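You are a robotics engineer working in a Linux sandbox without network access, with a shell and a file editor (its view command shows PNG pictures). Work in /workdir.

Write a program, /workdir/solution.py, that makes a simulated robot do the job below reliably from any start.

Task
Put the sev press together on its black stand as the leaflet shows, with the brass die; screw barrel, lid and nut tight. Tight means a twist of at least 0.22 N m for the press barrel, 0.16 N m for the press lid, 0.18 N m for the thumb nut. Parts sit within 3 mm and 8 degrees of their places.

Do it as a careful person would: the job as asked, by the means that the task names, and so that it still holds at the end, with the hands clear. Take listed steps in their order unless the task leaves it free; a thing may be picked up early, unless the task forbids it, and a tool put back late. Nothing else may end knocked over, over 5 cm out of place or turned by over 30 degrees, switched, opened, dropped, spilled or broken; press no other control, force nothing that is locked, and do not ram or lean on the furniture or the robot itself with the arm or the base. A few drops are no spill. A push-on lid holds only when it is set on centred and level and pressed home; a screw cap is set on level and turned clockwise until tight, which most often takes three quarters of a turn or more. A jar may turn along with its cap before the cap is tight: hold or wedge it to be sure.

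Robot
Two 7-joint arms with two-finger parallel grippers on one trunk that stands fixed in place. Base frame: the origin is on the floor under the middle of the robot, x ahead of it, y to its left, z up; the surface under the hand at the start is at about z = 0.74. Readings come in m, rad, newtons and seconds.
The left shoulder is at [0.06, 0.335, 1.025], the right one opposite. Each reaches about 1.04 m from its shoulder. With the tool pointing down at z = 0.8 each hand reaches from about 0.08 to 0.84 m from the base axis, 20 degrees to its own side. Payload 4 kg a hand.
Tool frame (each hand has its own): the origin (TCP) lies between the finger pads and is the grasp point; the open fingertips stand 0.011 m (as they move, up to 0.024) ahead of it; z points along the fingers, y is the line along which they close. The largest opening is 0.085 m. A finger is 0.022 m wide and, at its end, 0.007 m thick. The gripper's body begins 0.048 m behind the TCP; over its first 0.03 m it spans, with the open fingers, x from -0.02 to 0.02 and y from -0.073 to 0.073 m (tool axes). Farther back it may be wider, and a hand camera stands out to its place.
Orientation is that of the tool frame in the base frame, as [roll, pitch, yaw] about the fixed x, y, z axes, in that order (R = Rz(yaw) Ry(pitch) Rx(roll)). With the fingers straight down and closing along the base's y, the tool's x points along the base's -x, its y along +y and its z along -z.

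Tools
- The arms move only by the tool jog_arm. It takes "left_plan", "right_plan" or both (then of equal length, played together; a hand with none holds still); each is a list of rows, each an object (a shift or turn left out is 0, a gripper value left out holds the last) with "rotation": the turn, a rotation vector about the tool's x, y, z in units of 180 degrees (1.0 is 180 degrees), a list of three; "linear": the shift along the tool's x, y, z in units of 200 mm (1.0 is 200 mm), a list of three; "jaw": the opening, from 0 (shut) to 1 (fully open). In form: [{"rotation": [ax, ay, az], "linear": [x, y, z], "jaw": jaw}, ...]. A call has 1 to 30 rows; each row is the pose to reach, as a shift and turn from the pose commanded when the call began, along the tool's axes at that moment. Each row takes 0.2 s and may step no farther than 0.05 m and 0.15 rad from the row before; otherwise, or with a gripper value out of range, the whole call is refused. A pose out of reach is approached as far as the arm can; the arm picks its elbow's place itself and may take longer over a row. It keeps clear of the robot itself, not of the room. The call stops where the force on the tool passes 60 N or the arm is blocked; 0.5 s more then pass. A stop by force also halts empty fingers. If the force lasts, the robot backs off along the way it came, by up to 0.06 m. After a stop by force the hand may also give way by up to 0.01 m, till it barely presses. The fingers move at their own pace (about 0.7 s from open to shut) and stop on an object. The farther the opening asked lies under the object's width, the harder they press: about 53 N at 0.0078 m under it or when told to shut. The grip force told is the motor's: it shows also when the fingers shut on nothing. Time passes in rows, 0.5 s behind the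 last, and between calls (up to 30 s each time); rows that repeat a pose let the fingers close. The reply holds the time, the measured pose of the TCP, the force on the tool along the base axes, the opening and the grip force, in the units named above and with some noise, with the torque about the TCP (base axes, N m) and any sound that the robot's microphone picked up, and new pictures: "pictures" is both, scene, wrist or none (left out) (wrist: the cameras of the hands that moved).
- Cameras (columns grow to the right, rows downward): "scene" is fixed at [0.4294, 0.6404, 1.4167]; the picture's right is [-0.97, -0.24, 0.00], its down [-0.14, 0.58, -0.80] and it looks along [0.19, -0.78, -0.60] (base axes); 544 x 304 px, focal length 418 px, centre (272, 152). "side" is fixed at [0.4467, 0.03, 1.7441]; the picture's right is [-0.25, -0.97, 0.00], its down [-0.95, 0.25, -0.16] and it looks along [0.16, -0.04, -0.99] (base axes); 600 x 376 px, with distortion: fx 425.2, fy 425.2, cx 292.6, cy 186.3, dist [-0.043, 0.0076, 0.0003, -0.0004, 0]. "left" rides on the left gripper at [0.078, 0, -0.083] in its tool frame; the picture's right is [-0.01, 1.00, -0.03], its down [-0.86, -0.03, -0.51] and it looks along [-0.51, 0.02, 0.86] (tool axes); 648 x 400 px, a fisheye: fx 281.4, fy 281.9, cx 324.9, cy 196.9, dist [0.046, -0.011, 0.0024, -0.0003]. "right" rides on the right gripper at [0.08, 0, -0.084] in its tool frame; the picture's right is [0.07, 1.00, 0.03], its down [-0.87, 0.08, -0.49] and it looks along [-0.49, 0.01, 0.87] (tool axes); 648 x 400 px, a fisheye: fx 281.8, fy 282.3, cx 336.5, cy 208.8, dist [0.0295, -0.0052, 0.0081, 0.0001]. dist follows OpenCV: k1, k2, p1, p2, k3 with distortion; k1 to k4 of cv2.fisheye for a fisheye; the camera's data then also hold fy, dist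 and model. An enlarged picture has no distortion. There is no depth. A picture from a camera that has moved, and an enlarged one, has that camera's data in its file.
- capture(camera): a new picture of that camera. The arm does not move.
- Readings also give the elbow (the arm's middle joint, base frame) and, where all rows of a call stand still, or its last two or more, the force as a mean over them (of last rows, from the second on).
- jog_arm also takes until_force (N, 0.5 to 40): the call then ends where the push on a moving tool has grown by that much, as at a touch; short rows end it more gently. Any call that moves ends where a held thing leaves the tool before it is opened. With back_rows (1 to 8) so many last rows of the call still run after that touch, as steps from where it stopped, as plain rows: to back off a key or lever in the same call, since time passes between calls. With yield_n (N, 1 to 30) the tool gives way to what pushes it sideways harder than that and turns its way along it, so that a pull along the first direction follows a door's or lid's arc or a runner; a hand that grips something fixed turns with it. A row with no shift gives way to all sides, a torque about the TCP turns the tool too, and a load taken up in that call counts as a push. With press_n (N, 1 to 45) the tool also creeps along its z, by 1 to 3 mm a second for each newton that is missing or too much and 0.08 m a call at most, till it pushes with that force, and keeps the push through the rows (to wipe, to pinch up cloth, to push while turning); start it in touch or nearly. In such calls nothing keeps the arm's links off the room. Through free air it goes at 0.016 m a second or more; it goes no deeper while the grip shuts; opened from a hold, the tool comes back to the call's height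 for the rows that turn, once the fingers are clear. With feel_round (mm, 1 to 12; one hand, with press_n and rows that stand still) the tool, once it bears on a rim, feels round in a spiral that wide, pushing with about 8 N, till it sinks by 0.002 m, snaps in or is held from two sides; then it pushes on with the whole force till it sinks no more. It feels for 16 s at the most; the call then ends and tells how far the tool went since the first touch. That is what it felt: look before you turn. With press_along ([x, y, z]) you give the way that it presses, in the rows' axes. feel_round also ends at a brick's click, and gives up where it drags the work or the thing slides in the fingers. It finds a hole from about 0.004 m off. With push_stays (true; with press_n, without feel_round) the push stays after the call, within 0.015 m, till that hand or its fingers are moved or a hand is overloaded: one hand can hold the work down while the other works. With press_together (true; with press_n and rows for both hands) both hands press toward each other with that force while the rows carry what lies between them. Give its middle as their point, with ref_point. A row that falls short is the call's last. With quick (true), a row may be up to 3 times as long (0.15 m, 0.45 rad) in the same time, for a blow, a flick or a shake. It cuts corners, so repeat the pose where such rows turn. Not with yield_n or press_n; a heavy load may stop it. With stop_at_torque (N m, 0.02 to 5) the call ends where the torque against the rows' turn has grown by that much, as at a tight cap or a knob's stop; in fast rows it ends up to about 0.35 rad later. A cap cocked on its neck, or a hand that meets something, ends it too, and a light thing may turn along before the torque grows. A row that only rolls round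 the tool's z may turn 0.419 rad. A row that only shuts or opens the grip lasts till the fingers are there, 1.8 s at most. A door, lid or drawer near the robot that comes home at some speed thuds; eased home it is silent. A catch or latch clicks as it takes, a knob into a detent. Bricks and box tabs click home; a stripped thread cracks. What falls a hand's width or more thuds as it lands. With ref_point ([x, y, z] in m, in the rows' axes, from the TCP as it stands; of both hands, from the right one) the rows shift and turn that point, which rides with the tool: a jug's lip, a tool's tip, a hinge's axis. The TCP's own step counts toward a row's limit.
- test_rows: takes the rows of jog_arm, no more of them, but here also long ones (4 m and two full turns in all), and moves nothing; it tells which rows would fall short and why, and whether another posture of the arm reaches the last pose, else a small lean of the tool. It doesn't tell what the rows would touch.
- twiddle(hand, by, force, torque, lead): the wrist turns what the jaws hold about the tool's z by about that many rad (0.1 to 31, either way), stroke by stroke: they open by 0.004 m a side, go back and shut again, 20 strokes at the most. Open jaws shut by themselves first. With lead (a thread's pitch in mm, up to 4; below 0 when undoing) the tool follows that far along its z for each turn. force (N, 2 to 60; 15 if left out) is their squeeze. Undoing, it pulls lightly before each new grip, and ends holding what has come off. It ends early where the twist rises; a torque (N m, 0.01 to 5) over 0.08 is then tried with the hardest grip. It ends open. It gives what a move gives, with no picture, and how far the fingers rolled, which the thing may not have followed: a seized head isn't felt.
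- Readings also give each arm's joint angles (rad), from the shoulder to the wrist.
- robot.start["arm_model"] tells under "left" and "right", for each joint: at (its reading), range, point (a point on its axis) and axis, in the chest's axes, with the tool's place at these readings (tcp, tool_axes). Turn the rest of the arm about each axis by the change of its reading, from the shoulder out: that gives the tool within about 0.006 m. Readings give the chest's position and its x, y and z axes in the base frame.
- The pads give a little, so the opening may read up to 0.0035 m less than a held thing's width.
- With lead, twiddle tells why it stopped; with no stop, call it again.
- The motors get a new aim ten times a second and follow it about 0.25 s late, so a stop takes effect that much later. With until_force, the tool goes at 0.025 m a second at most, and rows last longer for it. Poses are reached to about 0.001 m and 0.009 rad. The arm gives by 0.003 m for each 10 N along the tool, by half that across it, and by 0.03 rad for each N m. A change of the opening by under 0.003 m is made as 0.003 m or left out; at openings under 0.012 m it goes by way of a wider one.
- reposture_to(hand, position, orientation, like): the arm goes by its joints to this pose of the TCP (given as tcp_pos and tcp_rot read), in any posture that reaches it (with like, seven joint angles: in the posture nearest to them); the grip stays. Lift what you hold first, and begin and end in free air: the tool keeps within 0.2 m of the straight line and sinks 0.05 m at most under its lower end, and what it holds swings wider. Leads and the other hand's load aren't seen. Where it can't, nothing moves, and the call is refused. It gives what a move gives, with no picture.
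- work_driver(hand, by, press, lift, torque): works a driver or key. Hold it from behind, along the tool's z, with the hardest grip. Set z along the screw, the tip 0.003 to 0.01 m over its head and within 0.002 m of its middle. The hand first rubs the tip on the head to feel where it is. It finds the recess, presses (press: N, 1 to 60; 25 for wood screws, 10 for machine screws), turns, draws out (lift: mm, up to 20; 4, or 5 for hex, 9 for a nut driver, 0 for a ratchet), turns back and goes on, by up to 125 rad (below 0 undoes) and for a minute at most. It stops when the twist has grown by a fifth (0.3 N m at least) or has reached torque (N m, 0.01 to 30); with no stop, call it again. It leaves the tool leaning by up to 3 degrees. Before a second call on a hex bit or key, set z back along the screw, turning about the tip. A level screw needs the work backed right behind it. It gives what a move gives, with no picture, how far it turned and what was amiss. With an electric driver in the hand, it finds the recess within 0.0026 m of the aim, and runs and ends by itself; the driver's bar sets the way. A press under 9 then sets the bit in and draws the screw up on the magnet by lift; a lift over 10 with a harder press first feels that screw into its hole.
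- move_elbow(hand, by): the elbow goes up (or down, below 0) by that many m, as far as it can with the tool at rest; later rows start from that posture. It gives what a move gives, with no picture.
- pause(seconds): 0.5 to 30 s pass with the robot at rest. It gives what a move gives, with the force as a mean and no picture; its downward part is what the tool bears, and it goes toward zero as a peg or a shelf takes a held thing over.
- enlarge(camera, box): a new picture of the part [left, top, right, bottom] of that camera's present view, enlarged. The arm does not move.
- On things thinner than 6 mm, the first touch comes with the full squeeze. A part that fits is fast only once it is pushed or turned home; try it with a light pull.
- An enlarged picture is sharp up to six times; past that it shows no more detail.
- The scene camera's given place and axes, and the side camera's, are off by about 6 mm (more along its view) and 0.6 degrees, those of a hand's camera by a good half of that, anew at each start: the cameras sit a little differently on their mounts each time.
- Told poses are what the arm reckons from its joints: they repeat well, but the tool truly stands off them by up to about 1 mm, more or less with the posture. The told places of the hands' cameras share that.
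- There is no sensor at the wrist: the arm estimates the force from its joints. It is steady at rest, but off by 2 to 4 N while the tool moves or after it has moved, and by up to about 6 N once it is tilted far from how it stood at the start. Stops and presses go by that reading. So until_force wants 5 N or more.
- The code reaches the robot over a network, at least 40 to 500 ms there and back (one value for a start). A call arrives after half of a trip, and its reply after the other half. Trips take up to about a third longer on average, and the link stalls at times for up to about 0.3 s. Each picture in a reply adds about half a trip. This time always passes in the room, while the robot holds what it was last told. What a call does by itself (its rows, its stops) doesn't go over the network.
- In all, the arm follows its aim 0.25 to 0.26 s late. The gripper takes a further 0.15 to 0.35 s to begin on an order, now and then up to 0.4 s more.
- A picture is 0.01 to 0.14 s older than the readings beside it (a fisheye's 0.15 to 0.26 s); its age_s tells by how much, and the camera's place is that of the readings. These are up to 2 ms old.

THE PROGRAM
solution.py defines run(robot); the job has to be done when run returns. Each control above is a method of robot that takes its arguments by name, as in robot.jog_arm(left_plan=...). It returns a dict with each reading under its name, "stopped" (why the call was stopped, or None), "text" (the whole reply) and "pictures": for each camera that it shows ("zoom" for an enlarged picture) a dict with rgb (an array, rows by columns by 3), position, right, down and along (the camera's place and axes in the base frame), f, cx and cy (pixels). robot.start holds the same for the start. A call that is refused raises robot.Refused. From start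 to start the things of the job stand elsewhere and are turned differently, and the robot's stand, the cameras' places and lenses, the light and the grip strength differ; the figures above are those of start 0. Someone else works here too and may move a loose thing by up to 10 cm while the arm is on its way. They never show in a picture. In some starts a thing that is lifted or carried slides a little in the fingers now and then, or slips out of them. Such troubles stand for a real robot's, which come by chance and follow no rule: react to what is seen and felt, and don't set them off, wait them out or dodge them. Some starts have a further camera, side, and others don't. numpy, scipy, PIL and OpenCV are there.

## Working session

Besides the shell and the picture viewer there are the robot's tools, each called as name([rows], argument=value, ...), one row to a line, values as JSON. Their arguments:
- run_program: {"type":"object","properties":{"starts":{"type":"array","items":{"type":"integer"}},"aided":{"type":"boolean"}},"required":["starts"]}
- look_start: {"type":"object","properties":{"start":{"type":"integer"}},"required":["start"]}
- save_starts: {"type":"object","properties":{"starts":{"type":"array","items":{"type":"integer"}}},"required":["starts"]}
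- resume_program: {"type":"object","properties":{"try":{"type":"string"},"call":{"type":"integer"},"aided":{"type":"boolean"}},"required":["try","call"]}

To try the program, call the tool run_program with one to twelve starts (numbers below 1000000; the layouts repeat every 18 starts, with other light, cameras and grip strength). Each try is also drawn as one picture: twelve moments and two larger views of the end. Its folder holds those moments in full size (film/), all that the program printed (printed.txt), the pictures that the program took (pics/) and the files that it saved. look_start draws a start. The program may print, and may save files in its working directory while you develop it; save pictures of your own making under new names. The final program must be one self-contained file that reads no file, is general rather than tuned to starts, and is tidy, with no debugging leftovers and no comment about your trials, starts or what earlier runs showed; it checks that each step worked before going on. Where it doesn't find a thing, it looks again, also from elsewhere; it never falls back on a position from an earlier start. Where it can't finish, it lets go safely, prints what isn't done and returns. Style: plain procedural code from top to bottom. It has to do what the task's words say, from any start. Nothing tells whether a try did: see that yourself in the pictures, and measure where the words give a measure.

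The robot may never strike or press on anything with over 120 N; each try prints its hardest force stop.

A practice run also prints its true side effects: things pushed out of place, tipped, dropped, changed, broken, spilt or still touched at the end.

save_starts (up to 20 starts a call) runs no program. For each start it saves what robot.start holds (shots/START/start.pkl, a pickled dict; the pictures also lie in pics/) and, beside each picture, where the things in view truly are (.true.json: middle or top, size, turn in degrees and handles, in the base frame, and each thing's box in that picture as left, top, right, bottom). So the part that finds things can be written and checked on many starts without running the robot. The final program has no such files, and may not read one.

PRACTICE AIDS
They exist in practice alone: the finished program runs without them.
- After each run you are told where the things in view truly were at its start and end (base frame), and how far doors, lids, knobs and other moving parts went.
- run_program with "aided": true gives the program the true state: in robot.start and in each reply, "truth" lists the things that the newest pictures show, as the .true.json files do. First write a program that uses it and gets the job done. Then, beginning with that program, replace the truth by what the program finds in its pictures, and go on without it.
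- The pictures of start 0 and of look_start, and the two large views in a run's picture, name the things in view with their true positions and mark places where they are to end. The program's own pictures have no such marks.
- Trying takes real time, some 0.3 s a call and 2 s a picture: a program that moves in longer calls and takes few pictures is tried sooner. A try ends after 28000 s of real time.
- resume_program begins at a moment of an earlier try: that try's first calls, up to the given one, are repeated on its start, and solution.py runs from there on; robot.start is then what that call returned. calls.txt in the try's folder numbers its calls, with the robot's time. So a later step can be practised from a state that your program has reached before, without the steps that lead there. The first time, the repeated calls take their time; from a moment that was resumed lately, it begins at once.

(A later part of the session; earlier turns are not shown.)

```bash
cd /workdir && cat src/h_steps.py src/i_job.py; cat exp/log.py exp/drop.py
```

```text
# ---------------------------------------------------------------- taking parts and setting them down

def settle(hand, pose, point=np.zeros(3)):
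    """Goes to a pose nearby, and corrects it till a point that rides with the tool is in its place."""
    wanted = placed(pose, point)
    for _ in range(4):
        if move(hand, pose, pose, step=0.02)["stopped"]:
            raise Trouble(f"the {hand} arm was stopped: {S.read['stopped']}")
        place, turn = tool(hand)
        miss = wanted - place - turn @ point
        if np.linalg.norm(miss) < 0.0004:
            break
        pose = shifted(pose, np.clip(miss, -0.003, 0.003))
    note("settle", _, miss * 1000)


def lower(hand, by, step=0.002):
    """Goes straight down, no farther than the first touch."""
    return move(hand, shifted(pose_of(hand), -UP * by), step=step, until_force=7)["stopped"]


def reach_for(hand, part, pose):
    """Brings the open fingers round a part, after a last look from just above it. Returns the part as seen then."""
    name = part.name
    travel(hand, shifted(pose, UP * HOVER), open_gap(name))
    view = close_view(hand, middle_of(part), max(part.stance[2:]) / 2 + 0.014)
    seen = locate([view], name, part.place, part.turn, 0.005, [0.003, 0.003, 0.0003, 0.002, 0.002, 0.02])
    seen.stance, seen.floor = part.stance, part.floor
    note("last look", name, seen.score, (seen.place - part.place) * 1000)
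    if seen.score < 0.7 * PARTS[name].sure:
        raise Trouble(f"the {name} is no longer where it was")
    twist = wrap(twist_of(seen.turn) - twist_of(part.turn))
    settle(hand, shifted(grasp_pose(seen, pose[3] + twist, *pose[4:]), UP * 0.02))
    if lower(hand, 0.028, 0.001) if is_thin(part) else lower(hand, 0.02, 0.004):
        left = tool(hand)[0][2] - pose[2]
        note("  touched", left, S.read[hand + "_ft_force"])
        move(hand, shifted(pose_of(hand), UP * (0.0002 if is_thin(part) else 0.0007)))
        if left > 0.004:
            raise Trouble(f"the fingers met something on their way to the {name}")
    return seen


def load_view(hand):
    hold, (place, turn) = S.holds[hand], tool(hand)
    return close_view(hand, place + turn @ hold.middle, span_of(hold.name) / 2 + 0.02)


def see_load(hand, views, reach, twists):
    """How a part seems to lie in the fingers, in views that the hand took wherever it was."""
    hold, (place, turn) = S.holds[hand], tool(hand)
    for view in views:
        carried = turn @ view.tool[1].T
        view.eye, view.axes, view.tool = place + carried @ (view.eye - view.tool[0]), carried @ view.axes, (place, turn)
    foot, own = load_at(hold, place, turn)
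    if hold.name == "buffer":
        own = own * [gap_of(hand) / PARTS["buffer"].width, 1.01, 1]
    part = locate(views, hold.name, foot, own, reach, [0.002, 0.002, 0.0007, 0.002, 0.002, 0.015], twists, frame=turn[:, [2, 0, 1]])
    seen = hold_of(part, place, turn)
    seen.score = part.score
    return seen


def along_sight(hand, seen, expected, doubt):
    """Shifts a seen point in depth, which a camera tells poorly, to suit what is expected along each base axis."""
    sight = (seen - camera_on(hand)) / np.linalg.norm(seen - camera_on(hand))
    effect, miss = (tool(hand)[1] @ vector / doubt for vector in (sight, expected - seen))
    return seen + sight * (effect @ miss) / (effect @ effect + 0.004 ** -2)


def take(hand, part, pose):
    kind = PARTS[part.name]
    S.tried.append(pose)
    part = reach_for(hand, part, pose)
    gap = grip(hand, kind.width - kind.squeeze)
    if part.name != "buffer" and not (-0.0045 < gap - kind.width < 0.003 and force_of(hand) > 3):
        raise Trouble(f"the fingers did not close on the {part.name}")
    hold = S.holds[hand] = hold_of(part, *tool(hand))
    hold.middle[1] = OFF_CENTRE.get(part.name, 0)
    hold.seen = see_load(hand, [load_view(hand)], 0.004, [0])
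    note("  first", hold.seen.score, (hold.seen.middle - hold.middle) * 1000, hold.seen.lean - hold.lean, gap, S.read[hand + "_grip_force"])
    if hold.seen.score > 0.8 * kind.sure:
        hold.middle = along_sight(hand, hold.seen.middle, hold.middle, [0.0015, 0.0015, 0.0004])
    else:
        hold.seen.middle, hold.seen.lean = hold.middle, hold.lean


def check_load(hand, views):
    """Makes sure that a part is still in the fingers, and allows for how it has slid."""
    hold = S.holds[hand]
    seen, slid = see_load(hand, views, 0.003, [0]), see_load(hand, views, 0.014, np.linspace(-0.4, 0.4, 21))
    note("load", hold.name, seen.score, slid.score, gap_of(hand), S.read[hand + "_grip_force"])
    if slid.score > seen.score + 0.1:
        seen = slid
    if seen.score < 0.6 * max(hold.seen.score, PARTS[hold.name].sure):
        raise Trouble(f"the {hold.name} does not show in the fingers")
    pads, swing = UP * (tip(gap_of(hand)) - 0.012), seen.lean - hold.seen.lean
    expected = pads + tilted(-swing) @ (hold.seen.middle - pads)
    note("  raw change", (seen.middle - hold.seen.middle) * 1000, swing)
    seen.middle = along_sight(hand, seen.middle, expected, [0.001, 0.001, 0.003])
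    note("  change", (seen.middle - hold.seen.middle) * 1000, swing)
    hold.middle, hold.lean, hold.seen = hold.middle + seen.middle - hold.seen.middle, hold.lean + swing, seen
    note("  mid", tool(hand)[0] + tool(hand)[1] @ hold.middle)
    return hold


def release(hand, gap):
    """Opens the fingers and lifts them off a part."""
    grip(hand, gap)
    S.holds.pop(hand, None)
    move(hand, within_reach(hand, shifted(pose_of(hand), UP * HOVER)), step=0.015)


def set_down(hand):
    """Lays the held part on a free spot of the table."""
    hold = S.holds[hand]
    ends = [shifted(pose, UP * 0.02) for cost, pose in sorted(ends_on_table(hand, hold), key=lambda end: end[0]) if cost < np.inf]
    end = next((end for end in ends if can_follow(hand, route(hand, pose_of(hand), end, riding(hand, hold.gap)))), None)
    note("set down", hold.name, end)
    if end is None:
        raise Trouble(f"there is no place to lay the {hold.name} down")
    travel(hand, end)
    lower(hand, 0.032)
    release(hand, hold.gap)
    move(hand, within_reach(hand, shifted(pose_of(hand), UP * 0.15)))


def snatch(part):
    """Pinches a part that lies awkwardly, and draws it out. Returns the hand that has it."""
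    for cost, hand, start, pose, width in rough_grasps(part)[:40]:
        points, way = hand_points(width + 0.012), steps(start, [pose], 0.005)
        note("snatch", part.name, hand, cost, pose, width, clearance(start, points))
        if clearance(start, points) > 0.004 and can_pass(hand, start, way, points):
            S.tried.append(pose)
            travel(hand, start, width + 0.012)
            if play({hand: way}, until_force=7)["stopped"] or is_thin(part) and lower(hand, 0.006, 0.001):
                move(hand, shifted(pose_of(hand), UP * 0.0002))
            note("  at", (tool(hand)[0] - pose[:3]) * 1000, bool(S.read["stopped"]))
            soft = part.name in ("ring", "buffer")
            gap = grip(hand, width * (0.7 if soft else 0.2))
            hold = hold_of(part, *tool(hand))
            hold.gap = max(width, gap) + 0.012
            note("  gap", gap, S.read[hand + "_grip_force"])
            move(hand, shifted(pose_of(hand), UP * 0.002), start, step=0.005, until_force=20)
            if gap_of(hand) < 0.001 or not soft and force_of(hand) < 3:
                raise Trouble(f"the fingers missed the {part.name}")
            S.holds[hand] = hold
            return hand
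    raise Lost(f"there is no way to take the {part.name}")


def foot_height(hand):
    return load_at(S.holds[hand], *tool(hand))[0][2] - S.axis[hand][2]


def downward(hand):
    return (-S.aim[hand][1][2]).tolist()


def aim_point(hand, name):
    """The point of the table under the neck, die, barrel or stud that is to take a part."""
    guide, axis = PARTS[name].guide, S.axis[hand]
    if not guide:
        return np.r_[(axis + S.fitted.place)[:2] / 2, axis[2]]
    foot = axis + UP * (NECK if guide == "neck" else PARTS.get(guide, PARTS["plunger"]).home)
    view = close_view(hand, foot + UP * height_of(guide), 0.02 if guide == "stud" else 0.036)
    fit = locate([view], guide, foot, LEVEL, 0.004, [0.002, 0.002, 0.0002, 0.001, 0.001, 0.001])
    note("aim", guide, fit.score, (fit.place - foot) * 1000)
    return np.r_[fit.place[:2], axis[2]] if fit.score > 0.35 else axis


def turn_onto_square(hand, centre):
    """Turns the handle under a light push till it sinks over the plunger's square. Tells whether it did."""
    home = PARTS["handle"].home
    for _ in range(8):
        if foot_height(hand) < home + 0.011:
            lower(hand, foot_height(hand) - home)
            return True
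        way = [swung(pose_of(hand), centre, -SIDE[hand] * 0.05 * k) for k in range(1, 6)]
        play({hand: way}, press_n=6, press_along=downward(hand))
        note("square", foot_height(hand), S.read["stopped"])
    move(hand, shifted(pose_of(hand), UP * 0.002))
    play({hand: [swung(pose_of(hand), centre, SIDE[hand] * 0.1 * k) for k in range(1, 21)]})
    return False


def turn_along_stand(hand):
    """Turns the held handle as nearly along the stand as the arm allows."""
    pose, centre = pose_of(hand), load_at(S.holds[hand], *tool(hand))[0]
    angles = [angle for angle in np.arange(-2, 2, 0.03) if strain(hand, swung(shifted(pose, UP * HOVER), centre, angle)) < 1.2]
    angle = min(angles, key=lambda angle: abs(np.sin(pose[3] + angle - S.long_side)) + 0.03 * abs(angle), default=0)
    play({hand: [swung(pose, centre, part) for part in np.linspace(0, angle, 20)]})


def feel_down(hand, centre, end):
    """Lets the held part down to a height, trying a little to each side where it catches. Tells whether it got there."""
    name = S.holds[hand].name
    kind, middle = PARTS[name], pose_of(hand)
    for tries, nudge in enumerate(NUDGES):
        lower(hand, foot_height(hand) - end + 0.012 * bool(kind.pitch))
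        note("down", name, tries, foot_height(hand), bool(S.read["stopped"]), S.read[hand + "_ft_force"])
        doubt = 0.001 * tries + (0.006 if name in ("barrel", "plunger", "buffer") else 0.0022)
        if foot_height(hand) < end + min(doubt, max((kind.entry - end) / 2, 0.0022)):
            return True
        if name == "handle" and foot_height(hand) < kind.entry - 0.008 and turn_onto_square(hand, centre):
            return True
        move(hand, shifted(pose_of(hand), UP * 0.003))
        middle[2:] = pose_of(hand)[2:]
        move(hand, shifted(middle, nudge))
    return False


def ease_to_middle(hand, name):
    """Eases a part that may hang askew to the middle, from two sides, so that it falls home."""
    kind, axis = PARTS[name], S.axis[hand]
    width = kind.width + 2 * OFF_CENTRE.get(name, 0) + 0.0006
    for swing in (0.75, -0.75):
        poses = [pads_on(axis, axis[2] + kind.home + kind.corner, width, bearing(hand, axis) + swing, lean) for lean in (0.2, 0.35, 0.5)]
        pose = min(poses, key=lambda pose: strain(hand, shifted(pose, UP * HOVER)) + pose[4])
        travel(hand, shifted(pose, UP * HOVER), 0.08)
        settle(hand, shifted(pose, UP * 0.022))
        if not lower(hand, 0.022, 0.004):
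            grip(hand, width)
            aside = 0.0012 * axes(*pose[3:])[:, 1]
            move(hand, *(shifted(pose_of(hand), aside * sign) for sign in (1, -1, 0)), step=0.0005)
        release(hand, max(gap_of(hand), 0.066))


def slide_on(hand, heading):
    """Brings the held part over the press and lets it down till it rests there."""
    hold = S.holds[hand]
    name, kind = hold.name, PARTS[hold.name]
    above, aside = UP * (kind.entry + HOVER), spin(heading) @ [-0.042, SIDE[hand] * 0.026, 0]
    for _ in range(2):
        travel(hand, within_reach(hand, upright_at(hold, S.axis[hand] + above + aside, heading)))
        centre, first = aim_point(hand, name), load_view(hand)
        pose = upright_at(hold, centre + above, heading)
        move(hand, pose, pose, step=0.03)
        check_load(hand, [first, load_view(hand)])
        settle(hand, upright_at(hold, centre + UP * (kind.entry + 0.005), heading), load_at(hold, np.zeros(3), LEVEL)[0])
        if feel_down(hand, centre, kind.rest + LET_FALL.get(name, 0)):
            return
        move(hand, shifted(pose_of(hand), UP * (kind.entry + HOVER - foot_height(hand))), step=0.01)
    raise Trouble(f"the {name} would not go on")


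def on_press(hand, name):
    """Looks for a part on the press. Returns it with its height, or None."""
    kind, axis = PARTS[name], S.axis[hand]
    top = axis + UP * (kind.rest + height_of(name))
    radius = {"barrel": 0.055, "plunger": 0.03, "nut": 0.05}.get(name, span_of(name) / 2 + 0.016)
    park(OTHER[hand])
    views = look_closely(hand, top, radius, max(kind.entry + axis[2] - top[2], 0) + 0.17)
    shape, askew, caught = ("stud", 0.002, []) if name == "plunger" else (name, 0.05, [kind.entry])
    twists = HALF_ROUND if name == "handle" else [0]
    fits = [locate(views, shape, axis + UP * height, LEVEL, 0.005, [0.003, 0.003, 0.003, askew, askew, 0.03], twists)
            for height in np.r_[kind.home:kind.rest + (0.021 if name == "handle" else 0.009):0.003, caught]]
    part = max(fits, key=lambda fit: fit.score)
    part.name, part.floor, part.height = name, part.place[2], part.place[2] - axis[2]
    part.stance = next(stance for stance in LOOKS[name][1][::-1] if stance[0] == 0)
    note("on press", name, part.score, (part.place - axis) * 1000, np.arccos(part.turn[2, 2]), twist_of(part.turn))
    if part.score < (0.6 if name in ("barrel", "washer") else kind.sure):
        return None
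    if name in ("handle", "nut"):
        handle = part if name == "handle" else locate(views, "handle", axis + UP * PARTS["handle"].home, LEVEL, 0.003, LOOSE, HALF_ROUND)
        note("  handle", handle.score, np.degrees(twist_of(handle.turn) + QUARTER) % 180, np.degrees(S.long_side))
        if handle.score > 0.3:
            S.handle = twist_of(handle.turn) + QUARTER
    return part


def seated(hand, part, height):
    return (part and part.height < height + (0.0025 if part.name == "die" else 0.004)
            and apart(part.place, S.axis[hand]) < 0.003 and part.turn[2, 2] > np.cos(0.1))


def eased_on_press(hand, name):
    """A part as it sits on the press, eased to the middle if need be, or None."""
    part = on_press(hand, name)
    if name in ("die", "ring", "plunger") and not seated(hand, part, PARTS[name].rest):
        ease_to_middle(hand, name)
        part = on_press(hand, name)
    return part


# ---------------------------------------------------------------- screwing

TIGHT = {"barrel": 0.22, "lid": 0.16, "nut": 0.18}   # N m


def steady_handle(hand):
    """Grips the handle by its end and turns it along the stand."""
    axis = S.axis[hand] + UP * (PARTS["handle"].home + 0.009)
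    now, wanted = (min((line, line + np.pi), key=lambda way: SIDE[hand] * np.sin(way)) for line in (S.handle, S.long_side))
    pose = pads_on(axis - toward(now) * 0.047, 0, 0.022, outward(hand, axis, now), 1.1)
< truncated lines 297-313 >
...ry(placed(pose, points[points[:, 2] < -0.02]))[0].min() - 0.015) for pose in poses]
        strokes += [(max(costs[k:k + span + 1]) - 0.25 * span + abs(lean - 0.5), headings[k + span], headings[k], lean)
                    for span in range(3, 11) for k in range(len(headings) - span)]
    note("stroke", np.array(min(strokes)))
    if min(strokes)[0] == np.inf:
        raise Trouble(f"there is no room to turn the {part.name}")
    return min(strokes)[1:]


def twist_on(hand, part):
    """The torque with which a part turns back against a hand, but for the readings' drift."""
    own, other = ((S.read[which + "_torque"] + np.cross(tool(which)[0] - part.place, S.read[which + "_ft_force"]))[2]
                  for which in (hand, OTHER[hand]))
    return (own - other) / 2 if part.name == "nut" else own   # the other hand holds against the nut


def screw(hand, part):
    """Turns a part clockwise till the pads slip on it, with enough twist in three of the last five strokes."""
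    name, kind = part.name, PARTS[part.name]
    first, last, lean = best_stroke(hand, part)
    left = max((kind.rest if part.height > kind.rest - 0.0025 else part.height) - kind.home, 0)
    part = reach_for(hand, part, grasp_pose(part, (first + last) / 2, lean))
    lead, turned, squeeze, twists = kind.pitch / (2 * np.pi), 0.0, 0.005, [0] * 5

    def pose_at(heading, angle):
        return shifted(grasp_pose(part, heading, lean), -UP * min(angle * lead, left + 0.001))

    while np.median(twists[-5:]) < TIGHT[name] + 0.05:
        if turned > left / lead + 22:
            raise Trouble(f"the {name} did not come tight")
        play({hand: [pose_at(pose[3], turned) for pose in steps(pose_of(hand), [pose_at(first, turned)] * 2)]})
        if abs(grip(hand, kind.width - squeeze) - kind.width) > 0.004 or force_of(hand) < 3:
            raise Trouble(f"the fingers did not close on the {name}")
        if name == "nut" and force_of(OTHER[hand]) < 3:
            raise Trouble("the handle has slipped out of the fingers")
        squeeze = 0.012 if turned > left / lead + 5 else np.clip(squeeze * 35 / force_of(hand), 0.004, 0.012)
        way = [pose_at(heading, turned + first - heading) for heading in np.linspace(first, last, 18)[1:]]
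        if play({hand: way})["stopped"]:
            raise Trouble(f"the {hand} arm was stopped while turning: {S.read['stopped']}")
        turned += first - last
        loaded, force = twist_on(hand, part), force_of(hand)
        grip(hand, kind.width + 0.011)
        twists.append(loaded - twist_on(hand, part))
        note("stroke", turned, False, twists[-1], force, squeeze)
    release(hand, open_gap(name))


# ---------------------------------------------------------------- the job

def measure_up(shift):
    """Finds the stand, and with its neck how each camera really sits. Tells whether that worked."""
    found = find_stand(survey(shift))
    if not found:
        return False
    neck, S.long_side = found
    S.middle = neck[1]
    pad_views = {hand: close_view(hand, tool(hand)[0], 0.062) for hand in HANDS}
    fits = {}
    for hand in HANDS:
        park(OTHER[hand])
        views = []
        for swing, lean, distance, ahead in ((-1.5, 0.3, 0.26, 0), (-0.7, 0.7, 0.26, -0.03), (0, 0.5, 0.33, 0),
                                             (0, 0.1, 0.25, 0), (0.7, 0.7, 0.26, -0.03), (1.5, 0.3, 0.26, 0)):
            heading = bearing(hand, neck) + swing
            travel(hand, viewpoint(hand, neck + UP * distance + toward(heading) * ahead, heading, lean))
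            views.append(close_view(hand, neck, 0.042))
        fits[hand] = fit_mount(pad_views[hand], views, neck)
        if not fits[hand]:
            return False
        note("mount", hand, fits[hand][0] * 1000, fits[hand][1])
    S.mount = {hand: fit[0] for hand, fit in fits.items()}
    S.axis = {hand: fit[1] - UP * NECK for hand, fit in fits.items()}
    S.stand = np.mean(list(S.axis.values()), 0)
    S.table = S.stand[2]
    return True


def shift_aside(part):
    """Moves a part to a free spot, and turns it toward its usual stance."""
    way = plan(part, False) if lies_well(part) else None
    if way:
        take(way[0], part, way[1])
    set_down(way[0] if way else snatch(part))


def take_stock():
    """Tells the press's nut from others like it. Returns the parts that the growing press would hem in."""
    views = look_round(SURVEY_SHIFTS[0])
    found = {name: candidates(views, name, LOOKS[name][1][0]) for name in PARTS}
    kit = np.mean([S.stand] + [parts[0].place for name, parts in found.items() if parts and name != "nut"], 0)
    nuts = sorted((nut for nut in found["nut"] if nut.merit > 0.55 * found["nut"][0].merit),
                  key=lambda nut: np.linalg.norm(nut.place - kit))
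    note("stock", *[np.array([part.merit for part in parts[:2]]).round(2) for parts in found.values()], *[nut.place for nut in nuts])
    while nuts and nuts[0].merit < PARTS["nut"].sure and inspect(nuts[0]).score < PARTS["nut"].sure:
        del nuts[0]
    found["nut"], S.nut, S.decoys["nut"] = nuts, nuts[0].place if nuts else kit, [nut.place for nut in nuts[1:]]
    hemmed = []
    for name in ("lid", "buffer", "handle", "nut"):
        for part in found[name][:1]:
            map_room(list(PARTS)[:list(PARTS).index(name)], part)
            if off_plate(part.place) < 0.1 and not any(cost < 1.8 and -0.01 < pose[4] < 0.8 for cost, _, pose in grasps(part)):
                hemmed.append(name)
    note("hemmed", hemmed)
    return hemmed


def let_go():
    """Sets down whatever a hand still holds, and takes both out of the way."""
    for hand in list(S.holds):
        with suppress(Trouble, S.robot.Refused):
            set_down(hand)
    S.holds.clear()
    for hand in sorted(HANDS, key=lambda hand: -tool(hand)[0][2]):
        if gap_of(hand) < FULL_GAP - 0.005:
            grip(hand, gap_of(hand) + 0.022)
        for _ in range(3):
            with suppress(Trouble, S.robot.Refused):
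                S.aim[hand] = tool(hand)
                park(hand, afresh=True)
                break
        else:
            straighten(hand)


def set_on(hand, part, grasp, heading):
    """Takes a part and sets it on the press. Returns it as it sits there."""
    name = part.name
    take(hand, part, grasp)
    slide_on(hand, heading)
    if name == "handle":
        turn_along_stand(hand)
        S.handle = pose_of(hand)[3]
    release(hand, open_gap(name))
    map_room(S.built + [name], part)
    part = eased_on_press(hand, name)
    if not part:
        raise Trouble(f"the {name} did not stay on the press")
    return part


def fetch(name, disturbed):
    """Finds a part and brings it to the press. Returns the hand, and the part as it sits there."""
    for _ in range(5):
        part = find(name)
        way = plan(part, True) if lies_well(part) and (stands(part) or name == "barrel") else None
        if way:
            break
        shift_aside(part)
    else:
        raise Lost(f"the {name} won't lie so that it can be set on")
    hand, grasp, end = way
    for last in S.built[-1:] * disturbed:
        if last not in TIGHT and not any(seated(which, on_press(which, last), PARTS[last].rest) for which in (hand, OTHER[hand])):
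            S.built.pop()
            raise Trouble(f"the {last} has been knocked out of its place")
        park(OTHER[hand])
    return hand, set_on(hand, part, grasp, end[3])


def set_anew(hand, part):
    """Lifts a part that has caught on the press, and sets it on again."""
    headings = bearing(hand, S.stand) + OFF_BEARING
    if part.name == "handle":
        headings = outward(hand, S.stand, S.handle + np.array([0, np.pi]))
    grasp = min((grasp_pose(part, heading, PARTS[part.name].lean) for heading in headings),
                key=lambda pose: strain(hand, shifted(pose, UP * (PARTS[part.name].entry + HOVER - part.height))))
    return set_on(hand, part, grasp, grasp[3])


def tighten(hand, part):
    """Screws a part tight. Returns it as it sits then."""
    name = part.name
    if name == "nut":
        park(hand)
        steady_handle(OTHER[hand])
    screw(hand, part)
    if name == "nut":
        let_go()
    part = on_press(hand, name)
    if not seated(hand, part, PARTS[name].home):
        raise Trouble(f"the {name} is not screwed home")
    if name == "nut" and abs(np.sin(S.handle - S.long_side)) > 0.08:
        raise Trouble("the handle does not lie along the stand")
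    return part


def fit_part(name, disturbed):
    """Fits a part. After a mishap, it may be on the press already."""
    part = None
    if disturbed:
        hand = HANDS[S.mishaps % 2]
        map_room(S.built + [name])
        part = eased_on_press(hand, name)
    if not part:
        hand, part = fetch(name, disturbed)
    if not seated(hand, part, PARTS[name].rest):
        part = set_anew(hand, part)
    if not seated(hand, part, PARTS[name].rest):
        raise Trouble(f"the {name} does not sit in its place")
    S.fitted = tighten(hand, part) if name in TIGHT else part
    S.built.append(name)


def assemble(hemmed, disturbed=False):
    """Moves the hemmed parts out, then fits all in their order. After a mishap it takes up the work again."""
    while len(S.built) < len(PARTS):
        try:
            if hemmed:
                shift_aside(find(hemmed.pop()))
            else:
                fit_part(list(PARTS)[len(S.built)], disturbed)
            disturbed = False
        except (Trouble, S.robot.Refused) as trouble:
            note("TROUBLE", trouble)
            S.mishaps += 1
            if S.mishaps > 16:
                raise
            print(f"{trouble}; trying again")
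            let_go()
            disturbed = True


def run(robot):
    begin(robot)
    try:
        for hand in HANDS:
            straighten(hand)
        if not any(measure_up(shift) for shift in SURVEY_SHIFTS):
            raise Lost("the stand is nowhere to be seen")
        assemble(take_stock())
        print("The press is together, with barrel, lid and nut tight.")
    except (Lost, Trouble, robot.Refused) as reason:
        print(f"Not done: {', '.join(name for name in PARTS if name not in S.built)} ({reason}).")
    let_go()


import pickle,time,traceback,os
_T0=time.time(); _N=[0,0]; _TRUTH={}; _ELB=[0,-99]
_NM={'fine sev die':'die','sealing ring':'ring','press barrel':'barrel','press plunger':'plunger','press lid':'lid','rubber buffer':'buffer','press handle':'handle','steel washer':'washer','thumb nut':'nut'}
def _f(x):
    if isinstance(x,np.ndarray): return '['+' '.join('%.4g'%round(float(v),4 if abs(x).max()<1.2 else 2) for v in x.ravel())+']'
    if isinstance(x,(float,np.floating)): return '%.4g'%round(float(x),4)
    return str(x)
def note(*a):
    if str(a[0])=='test' and 'every row' in a[1]: return
    with open('log.txt','a') as f: f.write('c%d v%d t%d '%(_N[0],_N[1]-1,S.read['t'])+' '.join(map(_f,a))+'\n')
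_call,_make_view,_run,_fit_part=call,make_view,run,fit_part
def call(name,**k):
    b={h:S.read[h+'_joint angles'] for h in HANDS}
    r=_call(name,**k); _N[0]+=1
    if name in('jog_arm','move_elbow','test_rows'):
        with open('moves.pkl','ab') as f: pickle.dump((_N[0],name,k,b,dict(S.aim),{x:r[x] for x in r if x not in('pictures','truth','arm_model')}),f)
    if 'truth' in r:
        _TRUTH.clear(); _TRUTH.update({_NM[t['name']]:t for t in r['truth'] or [] if t['name'] in _NM})
    if name in('jog_arm','reposture_to'):
        extra=[l[:110] for l in r['text'].split('\n') if l and not l.startswith(('left_','right_','chest','t:','left joints','right joints','stops so far','hardest')) and 'as much as was asked' not in l and 'torque grew' not in l and 'pics/' not in l and 'picture' not in l[:12]]
        if extra: note('   >>',extra)
        if S.axis and S.middle-r['right_elbow'][1]>.52 and _N[0]>_ELB[1]+40: note('   ELBOW',S.middle-r['right_elbow'][1],r['right_elbow']); _ELB[1]=_N[0]
    return r
def make_view(hand,picture,held_at,gap):
    c=dict(picture); c['rgb']=cv2.imencode('.png',np.asarray(picture['rgb']),[cv2.IMWRITE_PNG_COMPRESSION,1])[1]
    c.update(hand=hand,tool=held_at,gap=gap,mount=S.mount[hand],call=_N[0],tag=[f.name for f in traceback.extract_stack()[-6:-1]],truth=dict(_TRUTH),built=list(S.built),hold=S.holds.get(hand),axis=dict(S.axis))
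    with open('views.pkl','ab') as f: pickle.dump(c,f)
    _N[1]+=1
    n=list(PARTS)[min(len(S.built),8)]
    if n in _TRUTH and 'survey' not in c['tag'] and S.axis:
        t=(n,_TRUTH[n]['centre'],_TRUTH[n]['tilt'],_TRUTH[n]['yaw'])
        if t!=_ELB[0]: note('   true',*t)
        _ELB[0]=t
    return _make_view(hand,picture,held_at,gap)
def debug_look(hand,text):
    note('  dbg',text); close_view(hand,tool(hand)[0]+tool(hand)[1][:,2]*0.02,0.045)
def fit_part(name,d):
    note('=====',name,'real',round(time.time()-_T0),'cpu',round(time.process_time()))
    with open('state.pkl','ab') as f: pickle.dump((name,_N[0],{k:v for k,v in vars(S).items() if k in('shoulder','aim','mount','axis','built','decoys','table_tone','handle','table','stand','long_side','middle','fitted','chest','arms','walls','nut')}),f)
    if name==globals().get('_UNTIL'): raise Lost('dev end')
    _fit_part(name,d)
def run(robot):
    try: _run(robot)
    except Exception: print(traceback.format_exc()[-900:]); note('CRASH',traceback.format_exc())
    note('end real',round(time.time()-_T0),'cpu',round(time.process_time()))

_RNG=[None]; _DROP=[]; _SKIP=[]
_slide_on,_begin,_fit2,_on_press=slide_on,begin,fit_part,on_press
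_P=globals().get('_P') or dict(die=.4,ring=.4,barrel=.3,plunger=.4,lid=.5,buffer=.6,handle=.6,washer=.8,nut=.8)
def begin(robot):
    _begin(robot)
    _RNG[0]=np.random.default_rng(int(np.asarray(robot.start['pictures']['left']['rgb'],float).sum()))
    _DROP.extend(n for n,p in _P.items() if _RNG[0].random()<p); note('DROPS',_DROP)
def slide_on(hand,heading):
    hold=S.holds[hand]
    if hold.name in _DROP:
        _DROP.remove(hold.name)
        goal=within_reach(hand,upright_at(hold,S.axis[hand]+UP*(PARTS[hold.name].entry+HOVER)+spin(heading)@[-0.042,SIDE[hand]*0.026,0],heading))
        way=route(hand,pose_of(hand),goal,riding(hand,gap_of(hand)),low=True)
        if not can_follow(hand,way): way=route(hand,pose_of(hand),goal,riding(hand,gap_of(hand)))
        play({hand:way[:int(len(way)*_RNG[0].uniform(.6,1))]})
        note('DROP',hold.name,(tool(hand)[0]+tool(hand)[1]@hold.middle-S.stand)*1000)
        grip(hand,min(open_gap(hold.name)+.01,.085)); S.holds.clear(); S.mishaps-=2
        raise Trouble('deliberate drop '+hold.name)
    _slide_on(hand,heading)
def on_press(hand,name):
    if name in _SKIP: return SimpleNamespace(name=name,height=0,place=S.axis[hand],turn=LEVEL)
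    return _on_press(hand,name)
def fit_part(name,d):
    try: _fit2(name,d)
    except Lost as e:
        note('LOST',e,_TRUTH.get(name,{}).get('centre')); print('LOST',e)
        if name not in('ring','buffer','washer'): raise
        let_go(); _SKIP.append(name); S.built.append(name)
```

```bash
cd /workdir && sed -n '/^def steady_handle/,/^def twist_on/p' src/h_steps.py; cat tools/ed.py tools/res.py tools/show.py tools/dev.py tools/lg.sh tools/sum.sh tools/tw.sh tools/mv.py; ls; ls -d runs/* 2>/dev/null | tail -12
```

```text
def steady_handle(hand):
    """Grips the handle by its end and turns it along the stand."""
    axis = S.axis[hand] + UP * (PARTS["handle"].home + 0.009)
    now, wanted = (min((line, line + np.pi), key=lambda way: SIDE[hand] * np.sin(way)) for line in (S.handle, S.long_side))
    pose = pads_on(axis - toward(now) * 0.047, 0, 0.022, outward(hand, axis, now), 1.1)
    travel(hand, shifted(pose, UP * HOVER - toward(now) * 0.01), 0.04)
    settle(hand, pose)
    if not 0.0175 < grip(hand, 0.016) < 0.026:
        raise Trouble("the fingers did not close on the handle")
    play({hand: [swung(pose_of(hand), axis, angle) for angle in np.linspace(0, wrap(wanted - now), 16)]})
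    S.handle = wanted


def best_stroke(hand, part):
    """The headings between which the hand swings, and its lean."""
    points, other = hand_points(open_gap(part.name)), OTHER[hand]
    other_hand = cKDTree(placed(pose_of(other), hand_points(gap_of(other))))
    headings, strokes = bearing(hand, part.place) + OFF_BEARING, []
    for lean in (0.35, 0.5, 0.65):
        poses = [grasp_pose(part, heading, lean) for heading in headings]
        costs = [strain(hand, pose) + crowding(clearance(pose, points[points[:, 2] < -0.07]))
                 + crowding(other_hand.query(placed(pose, points[points[:, 2] < -0.02]))[0].min() - 0.015) for pose in poses]
        strokes += [(max(costs[k:k + span + 1]) - 0.25 * span + abs(lean - 0.5), headings[k + span], headings[k], lean)
                    for span in range(3, 11) for k in range(len(headings) - span)]
    note("stroke", np.array(min(strokes)))
    if min(strokes)[0] == np.inf:
        raise Trouble(f"there is no room to turn the {part.name}")
    return min(strokes)[1:]


def twist_on(hand, part):
import re
def sub(f,a,b):
    f='/workdir/src/'+[x for x in __import__('os').listdir('/workdir/src') if x.startswith(f+'_')][0] if len(f)==1 else f
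    s=open(f).read(); assert s.count(a)==1,(f,s.count(a),a); open(f,'w').write(s.replace(a,b))
def setdef(name,text):
    import glob
    for f in glob.glob('/workdir/src/*.py'):
        s=open(f).read()
        m=re.search(r'^def '+name+r'\(.*?(?=\n\n\n|\n*\Z)',s,re.S|re.M)
        if m:
            t=text.strip('\n')
            if t: s=s[:m.start()]+t+s[m.end():]
            else: s=s[:m.start()].rstrip('\n')+s[m.end():]
            open(f,'w').write(s); return
    raise KeyError(name)
"""python tools/res.py RUN PART body.py  -> builds solution.py that restores the state saved at PART and runs body()"""
import sys,pickle,base64,subprocess
run,part,body=sys.argv[1:4]
with open(f'/workdir/runs/{run}/state.pkl','rb') as f:
    while True:
        n,c,st=pickle.load(f)
        if n==part: break
if 'arms' not in st:
    s0=pickle.load(open('/workdir/shots/2/start.pkl','rb')); import numpy as np
    st.update(arms=s0['arm_model'],chest=np.array(s0['chest position']),walls=np.array([st['middle']-.6,.8]))
st.setdefault('nut',st['stand'])
open('/tmp/res.py','w').write(f'''
_ST=pickle.loads(__import__('base64').b64decode({base64.b64encode(pickle.dumps(st))!r}))
def _run(robot):
    S.robot,S.read=robot,robot.start
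    S.wide,S.lying,S.holds={{}},{{}},{{}}
    S.tried,S.mishaps,S.decoys=[],0,{{n:[] for n in PARTS}}
    vars(S).update(_ST)
    r=call('jog_arm',left_plan=[{{}}],right_plan=[{{}}],pictures='wrist')
    _N[0]={sys.argv[4] if len(sys.argv)>4 else c}+1
    if {len(sys.argv)>4}: S.aim={{h:tool(h) for h in HANDS}}
    S.table_tone={{}}
    for h in HANDS: mark_table(wide_view(h,r))
    S.heights=np.zeros(GRID.shape[:2]); map_room(S.built)
    body()
def rest_of_job(disturbed=False):
    try:
        assemble([],disturbed)
    except (Lost,Trouble) as e: print('LOST',e)
    let_go()
'''+(open(body).read() if body!='-' else 'body=rest_of_job\n'))
subprocess.run(['/workdir/mk.sh','exp/log.py','/tmp/res.py'])
print('state at call',c)
"""python tools/show.py RUN cols size v1 v2 a-b ..."""
exec(open('/workdir/tools/dev.py').read())
L=load_views(sys.argv[1]); cols,size=int(sys.argv[2]),int(sys.argv[3]); ids=[]
for a in sys.argv[4:]:
    ids+=list(range(int(a.split('-')[0]),int(a.split('-')[-1])+1))
ims=[]
for i in ids:
    if i>=len(L): break
    im=(cv2.imdecode(L[i]['rgb'],1)**.7*5.3).clip(0,255).astype('u1'); k=size/max(im.shape[:2]); im=cv2.resize(im,None,fx=k,fy=k,interpolation=cv2.INTER_AREA)
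    o=np.zeros((size,size,3),'u1'); o[:im.shape[0],:im.shape[1]]=im[:size,:size]; cv2.putText(o,str(i),(3,14),0,.5,(255,255,0),1); ims.append(o)
while len(ims)%cols: ims.append(ims[0]*0)
cv2.imwrite('/tmp/o.png',np.vstack([np.hstack(ims[i:i+cols]) for i in range(0,len(ims),cols)])[...,::-1])
import sys,pickle,glob,time; sys.path.insert(0,'/workdir/tools')
from truth import *
from sheet import sheet
for f in sorted(glob.glob('/workdir/src/[a-y]_*.py')): exec(compile(open(f).read(),f,'exec'))
np.set_printoptions(precision=2,suppress=True,linewidth=200)
S.mount={h:np.zeros(6) for h in HANDS}
S.shoulder={h:np.array([.06,SIDE[h]*.33,1.025]) for h in HANDS}
def colimg(c): return np.clip(128*np.exp(np.dstack([c[...,0]+(2*c[...,1]+c[...,2])/3,c[...,0]+(c[...,2]-c[...,1])/3,c[...,0]-(c[...,1]+2*c[...,2])/3])),0,255).astype('u1')
def V(c): return make_view(c.get('hand') or c['cam'],c,c['tool'],c.get('gap',.085))
def draw(v,name,place,turn,im=None,col=(0,255,0)):
    im=(v.rgb**.7*5.3).clip(0,255).astype('u1') if im is None else im
    for q in outline_in(v,name,place,turn)[1]: cv2.circle(im,tuple(np.round(q*16).astype(int).tolist()),20,col,-1,cv2.LINE_AA,4)
    return im
I3=np.eye(3)
def note(*a): pass
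NM={'fine sev die':'die','sealing ring':'ring','press barrel':'barrel','press plunger':'plunger','press lid':'lid','rubber buffer':'buffer','press handle':'handle','steel washer':'washer','thumb nut':'nut'}
MN={v:k for k,v in NM.items()}
def load_survey(s):
    D=pickle.load(open('/workdir/tools/cal.pkl','rb'))
    L=pickle.load(open(glob.glob(f'/workdir/runs/01[89]_start{s}/log.pkl')[0],'rb'))
    S.table=truth(s)['press lid']['foot_top_z'][0]
    for h in HANDS: S.mount[h]=D[s,h][0] if (s,h) in D else np.zeros(6)
    vs=[V(c) for c in L if c.get('tag','survey')=='survey'][:8]
    for v in vs: mark_table(v)
    try: C=pickle.load(open('/tmp/stands2.pkl','rb'))
    except Exception: C={}
    if s not in C: C[s]=find_stand(vs); pickle.dump(C,open('/tmp/stands2.pkl','wb'))
    S.stand,S.long_side=C[s]; S.handle=S.long_side; S.heights=carve(vs)
    return vs
ALL=list(range(18))+[20,21,22,23]
def load_views(run):
    L=[]
    with open(f'/workdir/runs/{run}/views.pkl','rb') as f:
        while True:
            try: L.append(pickle.load(f))
            except EOFError: return L
def W(c,mount=None):
    c=dict(c); c['rgb']=cv2.imdecode(c['rgb'],1); S.mount[c['hand']]=c['mount'] if mount is None else mount
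    return V(c)
def pic(v): return (v.rgb**.7*5.3).clip(0,255).astype('u1')
S.decoys={n:[] for n in PARTS}; S.tried=[]; S.holds={}; S.lying={}; S.built=[]
def load_state(run):
    out=[]
    with open(f'/workdir/runs/{run}/state.pkl','rb') as f:
        while True:
            try: out.append(pickle.load(f))
            except EOFError: return out
def surveys(run):
    L=load_views(run); ST=load_state(run); i=0
    while i<len(L):
        if 'survey' in L[i]['tag'] and 'find' in L[i]['tag']:
            st=[s for s in ST if s[1]<=L[i]['call']] or ST[:1]
            tr=next((c['truth'] for c in L[i:i+9] if c['truth']),{})
            yield i,st[-1],L[i:i+8],tr
            i+=8
        else: i+=1
def use_survey(st,cs):
    vars(S).update(st[2]); S.decoys={n:[] for n in PARTS}; S.built=cs[0]['built']
    vs=[W(c) for c in cs]
    for v in vs: mark_table(v)
    blank_blocks(vs,blocks_over(S.table)); S.heights=carve(vs); return vs
S.table_tone={}
S.walls=np.array([-.6,.8])
_s0=pickle.load(open('/workdir/shots/2/start.pkl','rb')); S.arms,S.chest=_s0['arm_model'],np.array(_s0['chest position'])
#!/bin/bash
# lg.sh RUN [from [to]]
f=/workdir/runs/$1/log.txt
if [ -n "$2" ]; then sed -n "/===== $2/,/===== ${3:-xxx}/p" $f; else cat $f; fi | grep -Ev "guess|settle|stroke .* False|mount scores|  mid |  first |straighten" | cut -c1-${W:-170}
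#!/bin/bash
for d in /workdir/runs/$1_*; do echo "## $(basename $d) $(tail -1 $d/log.txt)"; grep -E "TROUBLE|CRASH|SHORT|ELBOW|>>|hemmed \['|down [a-z]+ [1-9]|test " $d/log.txt | cut -c1-150 | head -${2:-14}; done
#!/bin/bash
for d in /workdir/runs/$1*; do grep -qE "stroke [0-9]" $d/log.txt || continue; echo -n "$(basename $d): "; grep -E "stroke [0-9[]|===== (barrel|lid|nut)" $d/log.txt | awk -v N=${2:-7} 'function fl(){if(n){printf " %s(%d,F%d):",nm,n,f; for(i=(n>N?n-N+1:1);i<=n;i++) printf " %d",v[i]}; n=0} /=====/{fl(); nm=$5; next} /stroke \[/{next} {v[++n]=$7*100; f=$8} END{fl(); print ""}'; done
import pickle,sys,numpy as np
from scipy.spatial.transform import Rotation as Ro
np.set_printoptions(precision=3,suppress=True,linewidth=200)
run,h=sys.argv[1:3]; want=set()
for a in sys.argv[3:]: want|=set(range(*map(int,a.split(':')))) if ':' in a else {int(a)}
with open(f'/workdir/runs/{run}/moves.pkl','rb') as f:
    while True:
        try: n,name,k,b,aim,r=pickle.load(f)
        except EOFError: break
        if n in want and name!='test_rows':
            e=Ro.from_matrix(Ro.from_euler('xyz',r[h+'_tcp_rot']).as_matrix()*[1,-1,-1]).as_euler('ZXY')
            print(n,name[:3],''.join(x[0]+str(len(k[x])) for x in k if x.endswith('plan')),r[h+'_tcp_pos'],np.array([e[0],-e[2],e[1]]),r[h+'_finger_gap'],r[h+'_grip_force'],r[h+'_ft_force'])
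exp
mk.sh
pics
runs
shots
solution.py
src
start0
tools
runs/035_start8
runs/035_start9
runs/036_start100
runs/036_start101
runs/036_start102
runs/036_start103
runs/036_start104
runs/036_start105
runs/036_start106
runs/036_start107
runs/036_start108
runs/036_start109
```

```bash
cd /workdir && grep -nE "TROUBLE|DROP|LOST|elbow|ELBOW|>>" runs/036_start103/log.txt | cut -c1-220; tools/tw.sh 036 12
```

```text
1:c0 v-1 t0 DROPS ['die', 'plunger', 'lid', 'buffer']
23:c81 v41 t208 DROP die [-30.36 122.8 167.5]
24:c82 v41 t210    >> ['heard: thud']
25:c82 v41 t210 TROUBLE deliberate drop die
139:c393 v132 t871 DROP plunger [-13.05 -131.8 297.9]
140:c394 v132 t872    >> ['heard: thud']
141:c394 v132 t872 TROUBLE deliberate drop plunger
191:c562 v188 t1236    >> ['left hand out of reach, approached as far as the arm can: row 1 (row 1: the arm would meet the other arm; shor']
193:c564 v189 t1237    >> ['left hand out of reach, approached as far as the arm can: row 1 (row 1: the arm would meet the other arm; shor']
194:c565 v189 t1238    >> ['left hand out of reach, approached as far as the arm can: row 1 (row 1: the arm would meet the other arm; shor']
195:c566 v189 t1239    >> ['left hand out of reach, approached as far as the arm can: row 1 (row 1: the arm would meet the other arm; shor']
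196:c567 v189 t1239    >> ['left hand out of reach, approached as far as the arm can: row 1 (row 1: the arm would meet the other arm; shor']
201:c572 v190 t1245    >> ['left hand out of reach, approached as far as the arm can: row 1 (row 1: the arm would meet the other arm; shor']
203:c573 v190 t1246    >> ['left hand out of reach, approached as far as the arm can: row 1 (row 1: the arm would meet the other arm; shor']
206:c576 v192 t1247    >> ['left hand out of reach, approached as far as the arm can: row 1 (row 1: the arm would meet the other arm; shor']
211:c578 v193 t1249    >> ['left hand out of reach, approached as far as the arm can: row 1 (row 1: the arm would meet the other arm; shor']
212:c579 v193 t1250    >> ['left hand out of reach, approached as far as the arm can: row 1 (row 1: the arm would meet the other arm; shor']
213:c580 v193 t1251    >> ['left hand out of reach, approached as far as the arm can: row 1 (row 1: the arm would meet the other arm; shor']
214:c581 v193 t1252    >> ['left hand out of reach, approached as far as the arm can: row 1 (row 1: the arm would meet the other arm; shor']
216:c582 v193 t1253    >> ['left hand out of reach, approached as far as the arm can: row 2 (row 2: the arm would meet the other arm; shor']
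217:c582 v193 t1253 TROUBLE row 1 steps farther than a row can; nothing moved
260:c624 v193 t1260    >> ['right hand out of reach, approached as far as the arm can: row 3 (row 3: the arm would meet the other arm; sho']
262:c627 v193 t1263    >> ['left hand out of reach, approached as far as the arm can: row 1 (row 1: the arm would meet the other arm; shor']
278:c687 v209 t1384    >> ['left hand out of reach, approached as far as the arm can: row 4 (row 4: joint 6 at its end (1 is at the should']
305:c758 v238 t1506 DROP lid [-24.75 -68.67 284.3]
306:c759 v238 t1508    >> ['heard: thud']
307:c759 v238 t1508 TROUBLE deliberate drop lid
308:c760 v238 t1509    >> ['heard: thud, thud']
322:c804 v252 t1583    >> ['the right upper arm leant on something, up to 70 N', 'stopped in row 27 (right hand): the arm was blocked (upper arm on something outside); the commanded pose is no']
323:c804 v252 t1583    ELBOW 0.5662 [0.3831, -0.4879, 1.244]
324:c804 v252 t1583 TROUBLE the right arm was stopped on its way: stopped in row 27 (right hand): the arm was blocked (upper arm on something outside); the commanded pose is now the measured one
358:c906 v278 t1731    >> ['the right upper arm leant on something, up to 20 N', 'stopped in row 25 (right hand): the arm was blocked (upper arm on something outside); the commanded pose is no']
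359:c906 v278 t1731    ELBOW 0.5772 [0.389, -0.4989, 1.226]
360:c906 v278 t1731 TROUBLE the right arm was stopped on its way: stopped in row 25 (right hand): the arm was blocked (upper arm on something outside); the commanded pose is now the measured one
373:c936 v278 t1737    >> ['the right upper arm leant on something, up to 13 N', 'heard: thud']
374:c936 v278 t1737    >> elbow guard right [0.39 -0.5 1.23] [-0.536 0.818]
375:c938 v278 t1740    >> ['the right upper arm leant on something, up to 5 N']
376:c938 v278 t1740    >> elbow guard right [0.4 -0.5 1.21] [-0.536 0.818]
377:c939 v278 t1741    >> elbow guard right [0.4 -0.5 1.21] [-0.536 0.818]
378:c941 v278 t1743    >> ['the right upper arm leant on something, up to 5 N']
379:c941 v278 t1743    >> elbow guard right [0.4 -0.5 1.21] [-0.536 0.818]
380:c942 v278 t1744    >> elbow guard right [0.4 -0.5 1.21] [-0.536 0.818]
381:c944 v278 t1745    >> ['the right upper arm leant on something, up to 5 N']
382:c944 v278 t1745    >> elbow guard right [0.4 -0.5 1.21] [-0.536 0.818]
383:c946 v278 t1754    >> ['the right upper arm leant on something, up to 5 N']
430:c1081 v314 t2008 DROP buffer [-76.6 29.71 282.6]
431:c1082 v314 t2009    >> ['heard: thud']
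432:c1082 v314 t2009 TROUBLE deliberate drop buffer
444:c1123 v326 t2087    >> ['heard: thud']
603:c1533 v478 t2691 LOST the washer is nowhere to be seen [1.009, -0.457, -0.004]
674:c1771 v496 t3217 TROUBLE the nut did not come tight
036_start101:  barrel(10,F35): 5 -6 -12 0 0 12 -2 53 83 54 lid(10,F34): -7 1 -1 7 0 17 8 38 68 91
036_start102:  barrel(10,F33): -1 -2 -5 22 9 1 2 52 89 80 lid(10,F34): 9 7 4 31 10 -7 -10 62 84 63
036_start103:  barrel(10,F37): 4 8 -1 -3 6 -3 -13 71 90 87 lid(10,F35): -1 -2 -5 15 -9 11 -6 118 123 104 nut(43,F20): -4 1 -5 16 48 44 2 7 -7 0 -3 11 nut(5,F33): 4 58 29 18 23
036_start104:  barrel(14,F84): -3 6 1 15 8 34 -3 3 6 70 69 68 lid(10,F34): -2 -1 6 2 7 10 8 55 78 68 nut(27,F41): 6 -2 15 13 2 3 -3 -2 -4 8 1 -8 nut(5,F29): 34 16 14 48 28
036_start105:  barrel(12,F29): -3 10 10 20 5 21 11 49 33 26 26 42 lid(10,F29): 2 -5 9 14 2 -6 5 21 29 21 nut(31,F29): 10 2 9 2 -3 0 10 -7 16 -4 -22 -8 nut(4,F29): 21 31 35 30
036_start106:  barrel(12,F74): -1 -2 -3 7 -7 1 2 48 76 -3 -17 186
036_start107:  barrel(12,F29): 2 9 -1 -18 6 -11 -1 7 15 55 51 42 lid(10,F28): 10 -10 -19 8 14 1 7 61 116 98
036_start109:  barrel(11,F25): 3 0 3 3 0 0 -2 70 32 21 32 lid(10,F25): 3 -3 1 0 0 3 0 30 28 36 nut(38,F25): 1 28 1 -3 22 16 22 23 17 25 9 19 nut(11,F25): 16 12 6 31 10 12 22 31 21 31 28
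```

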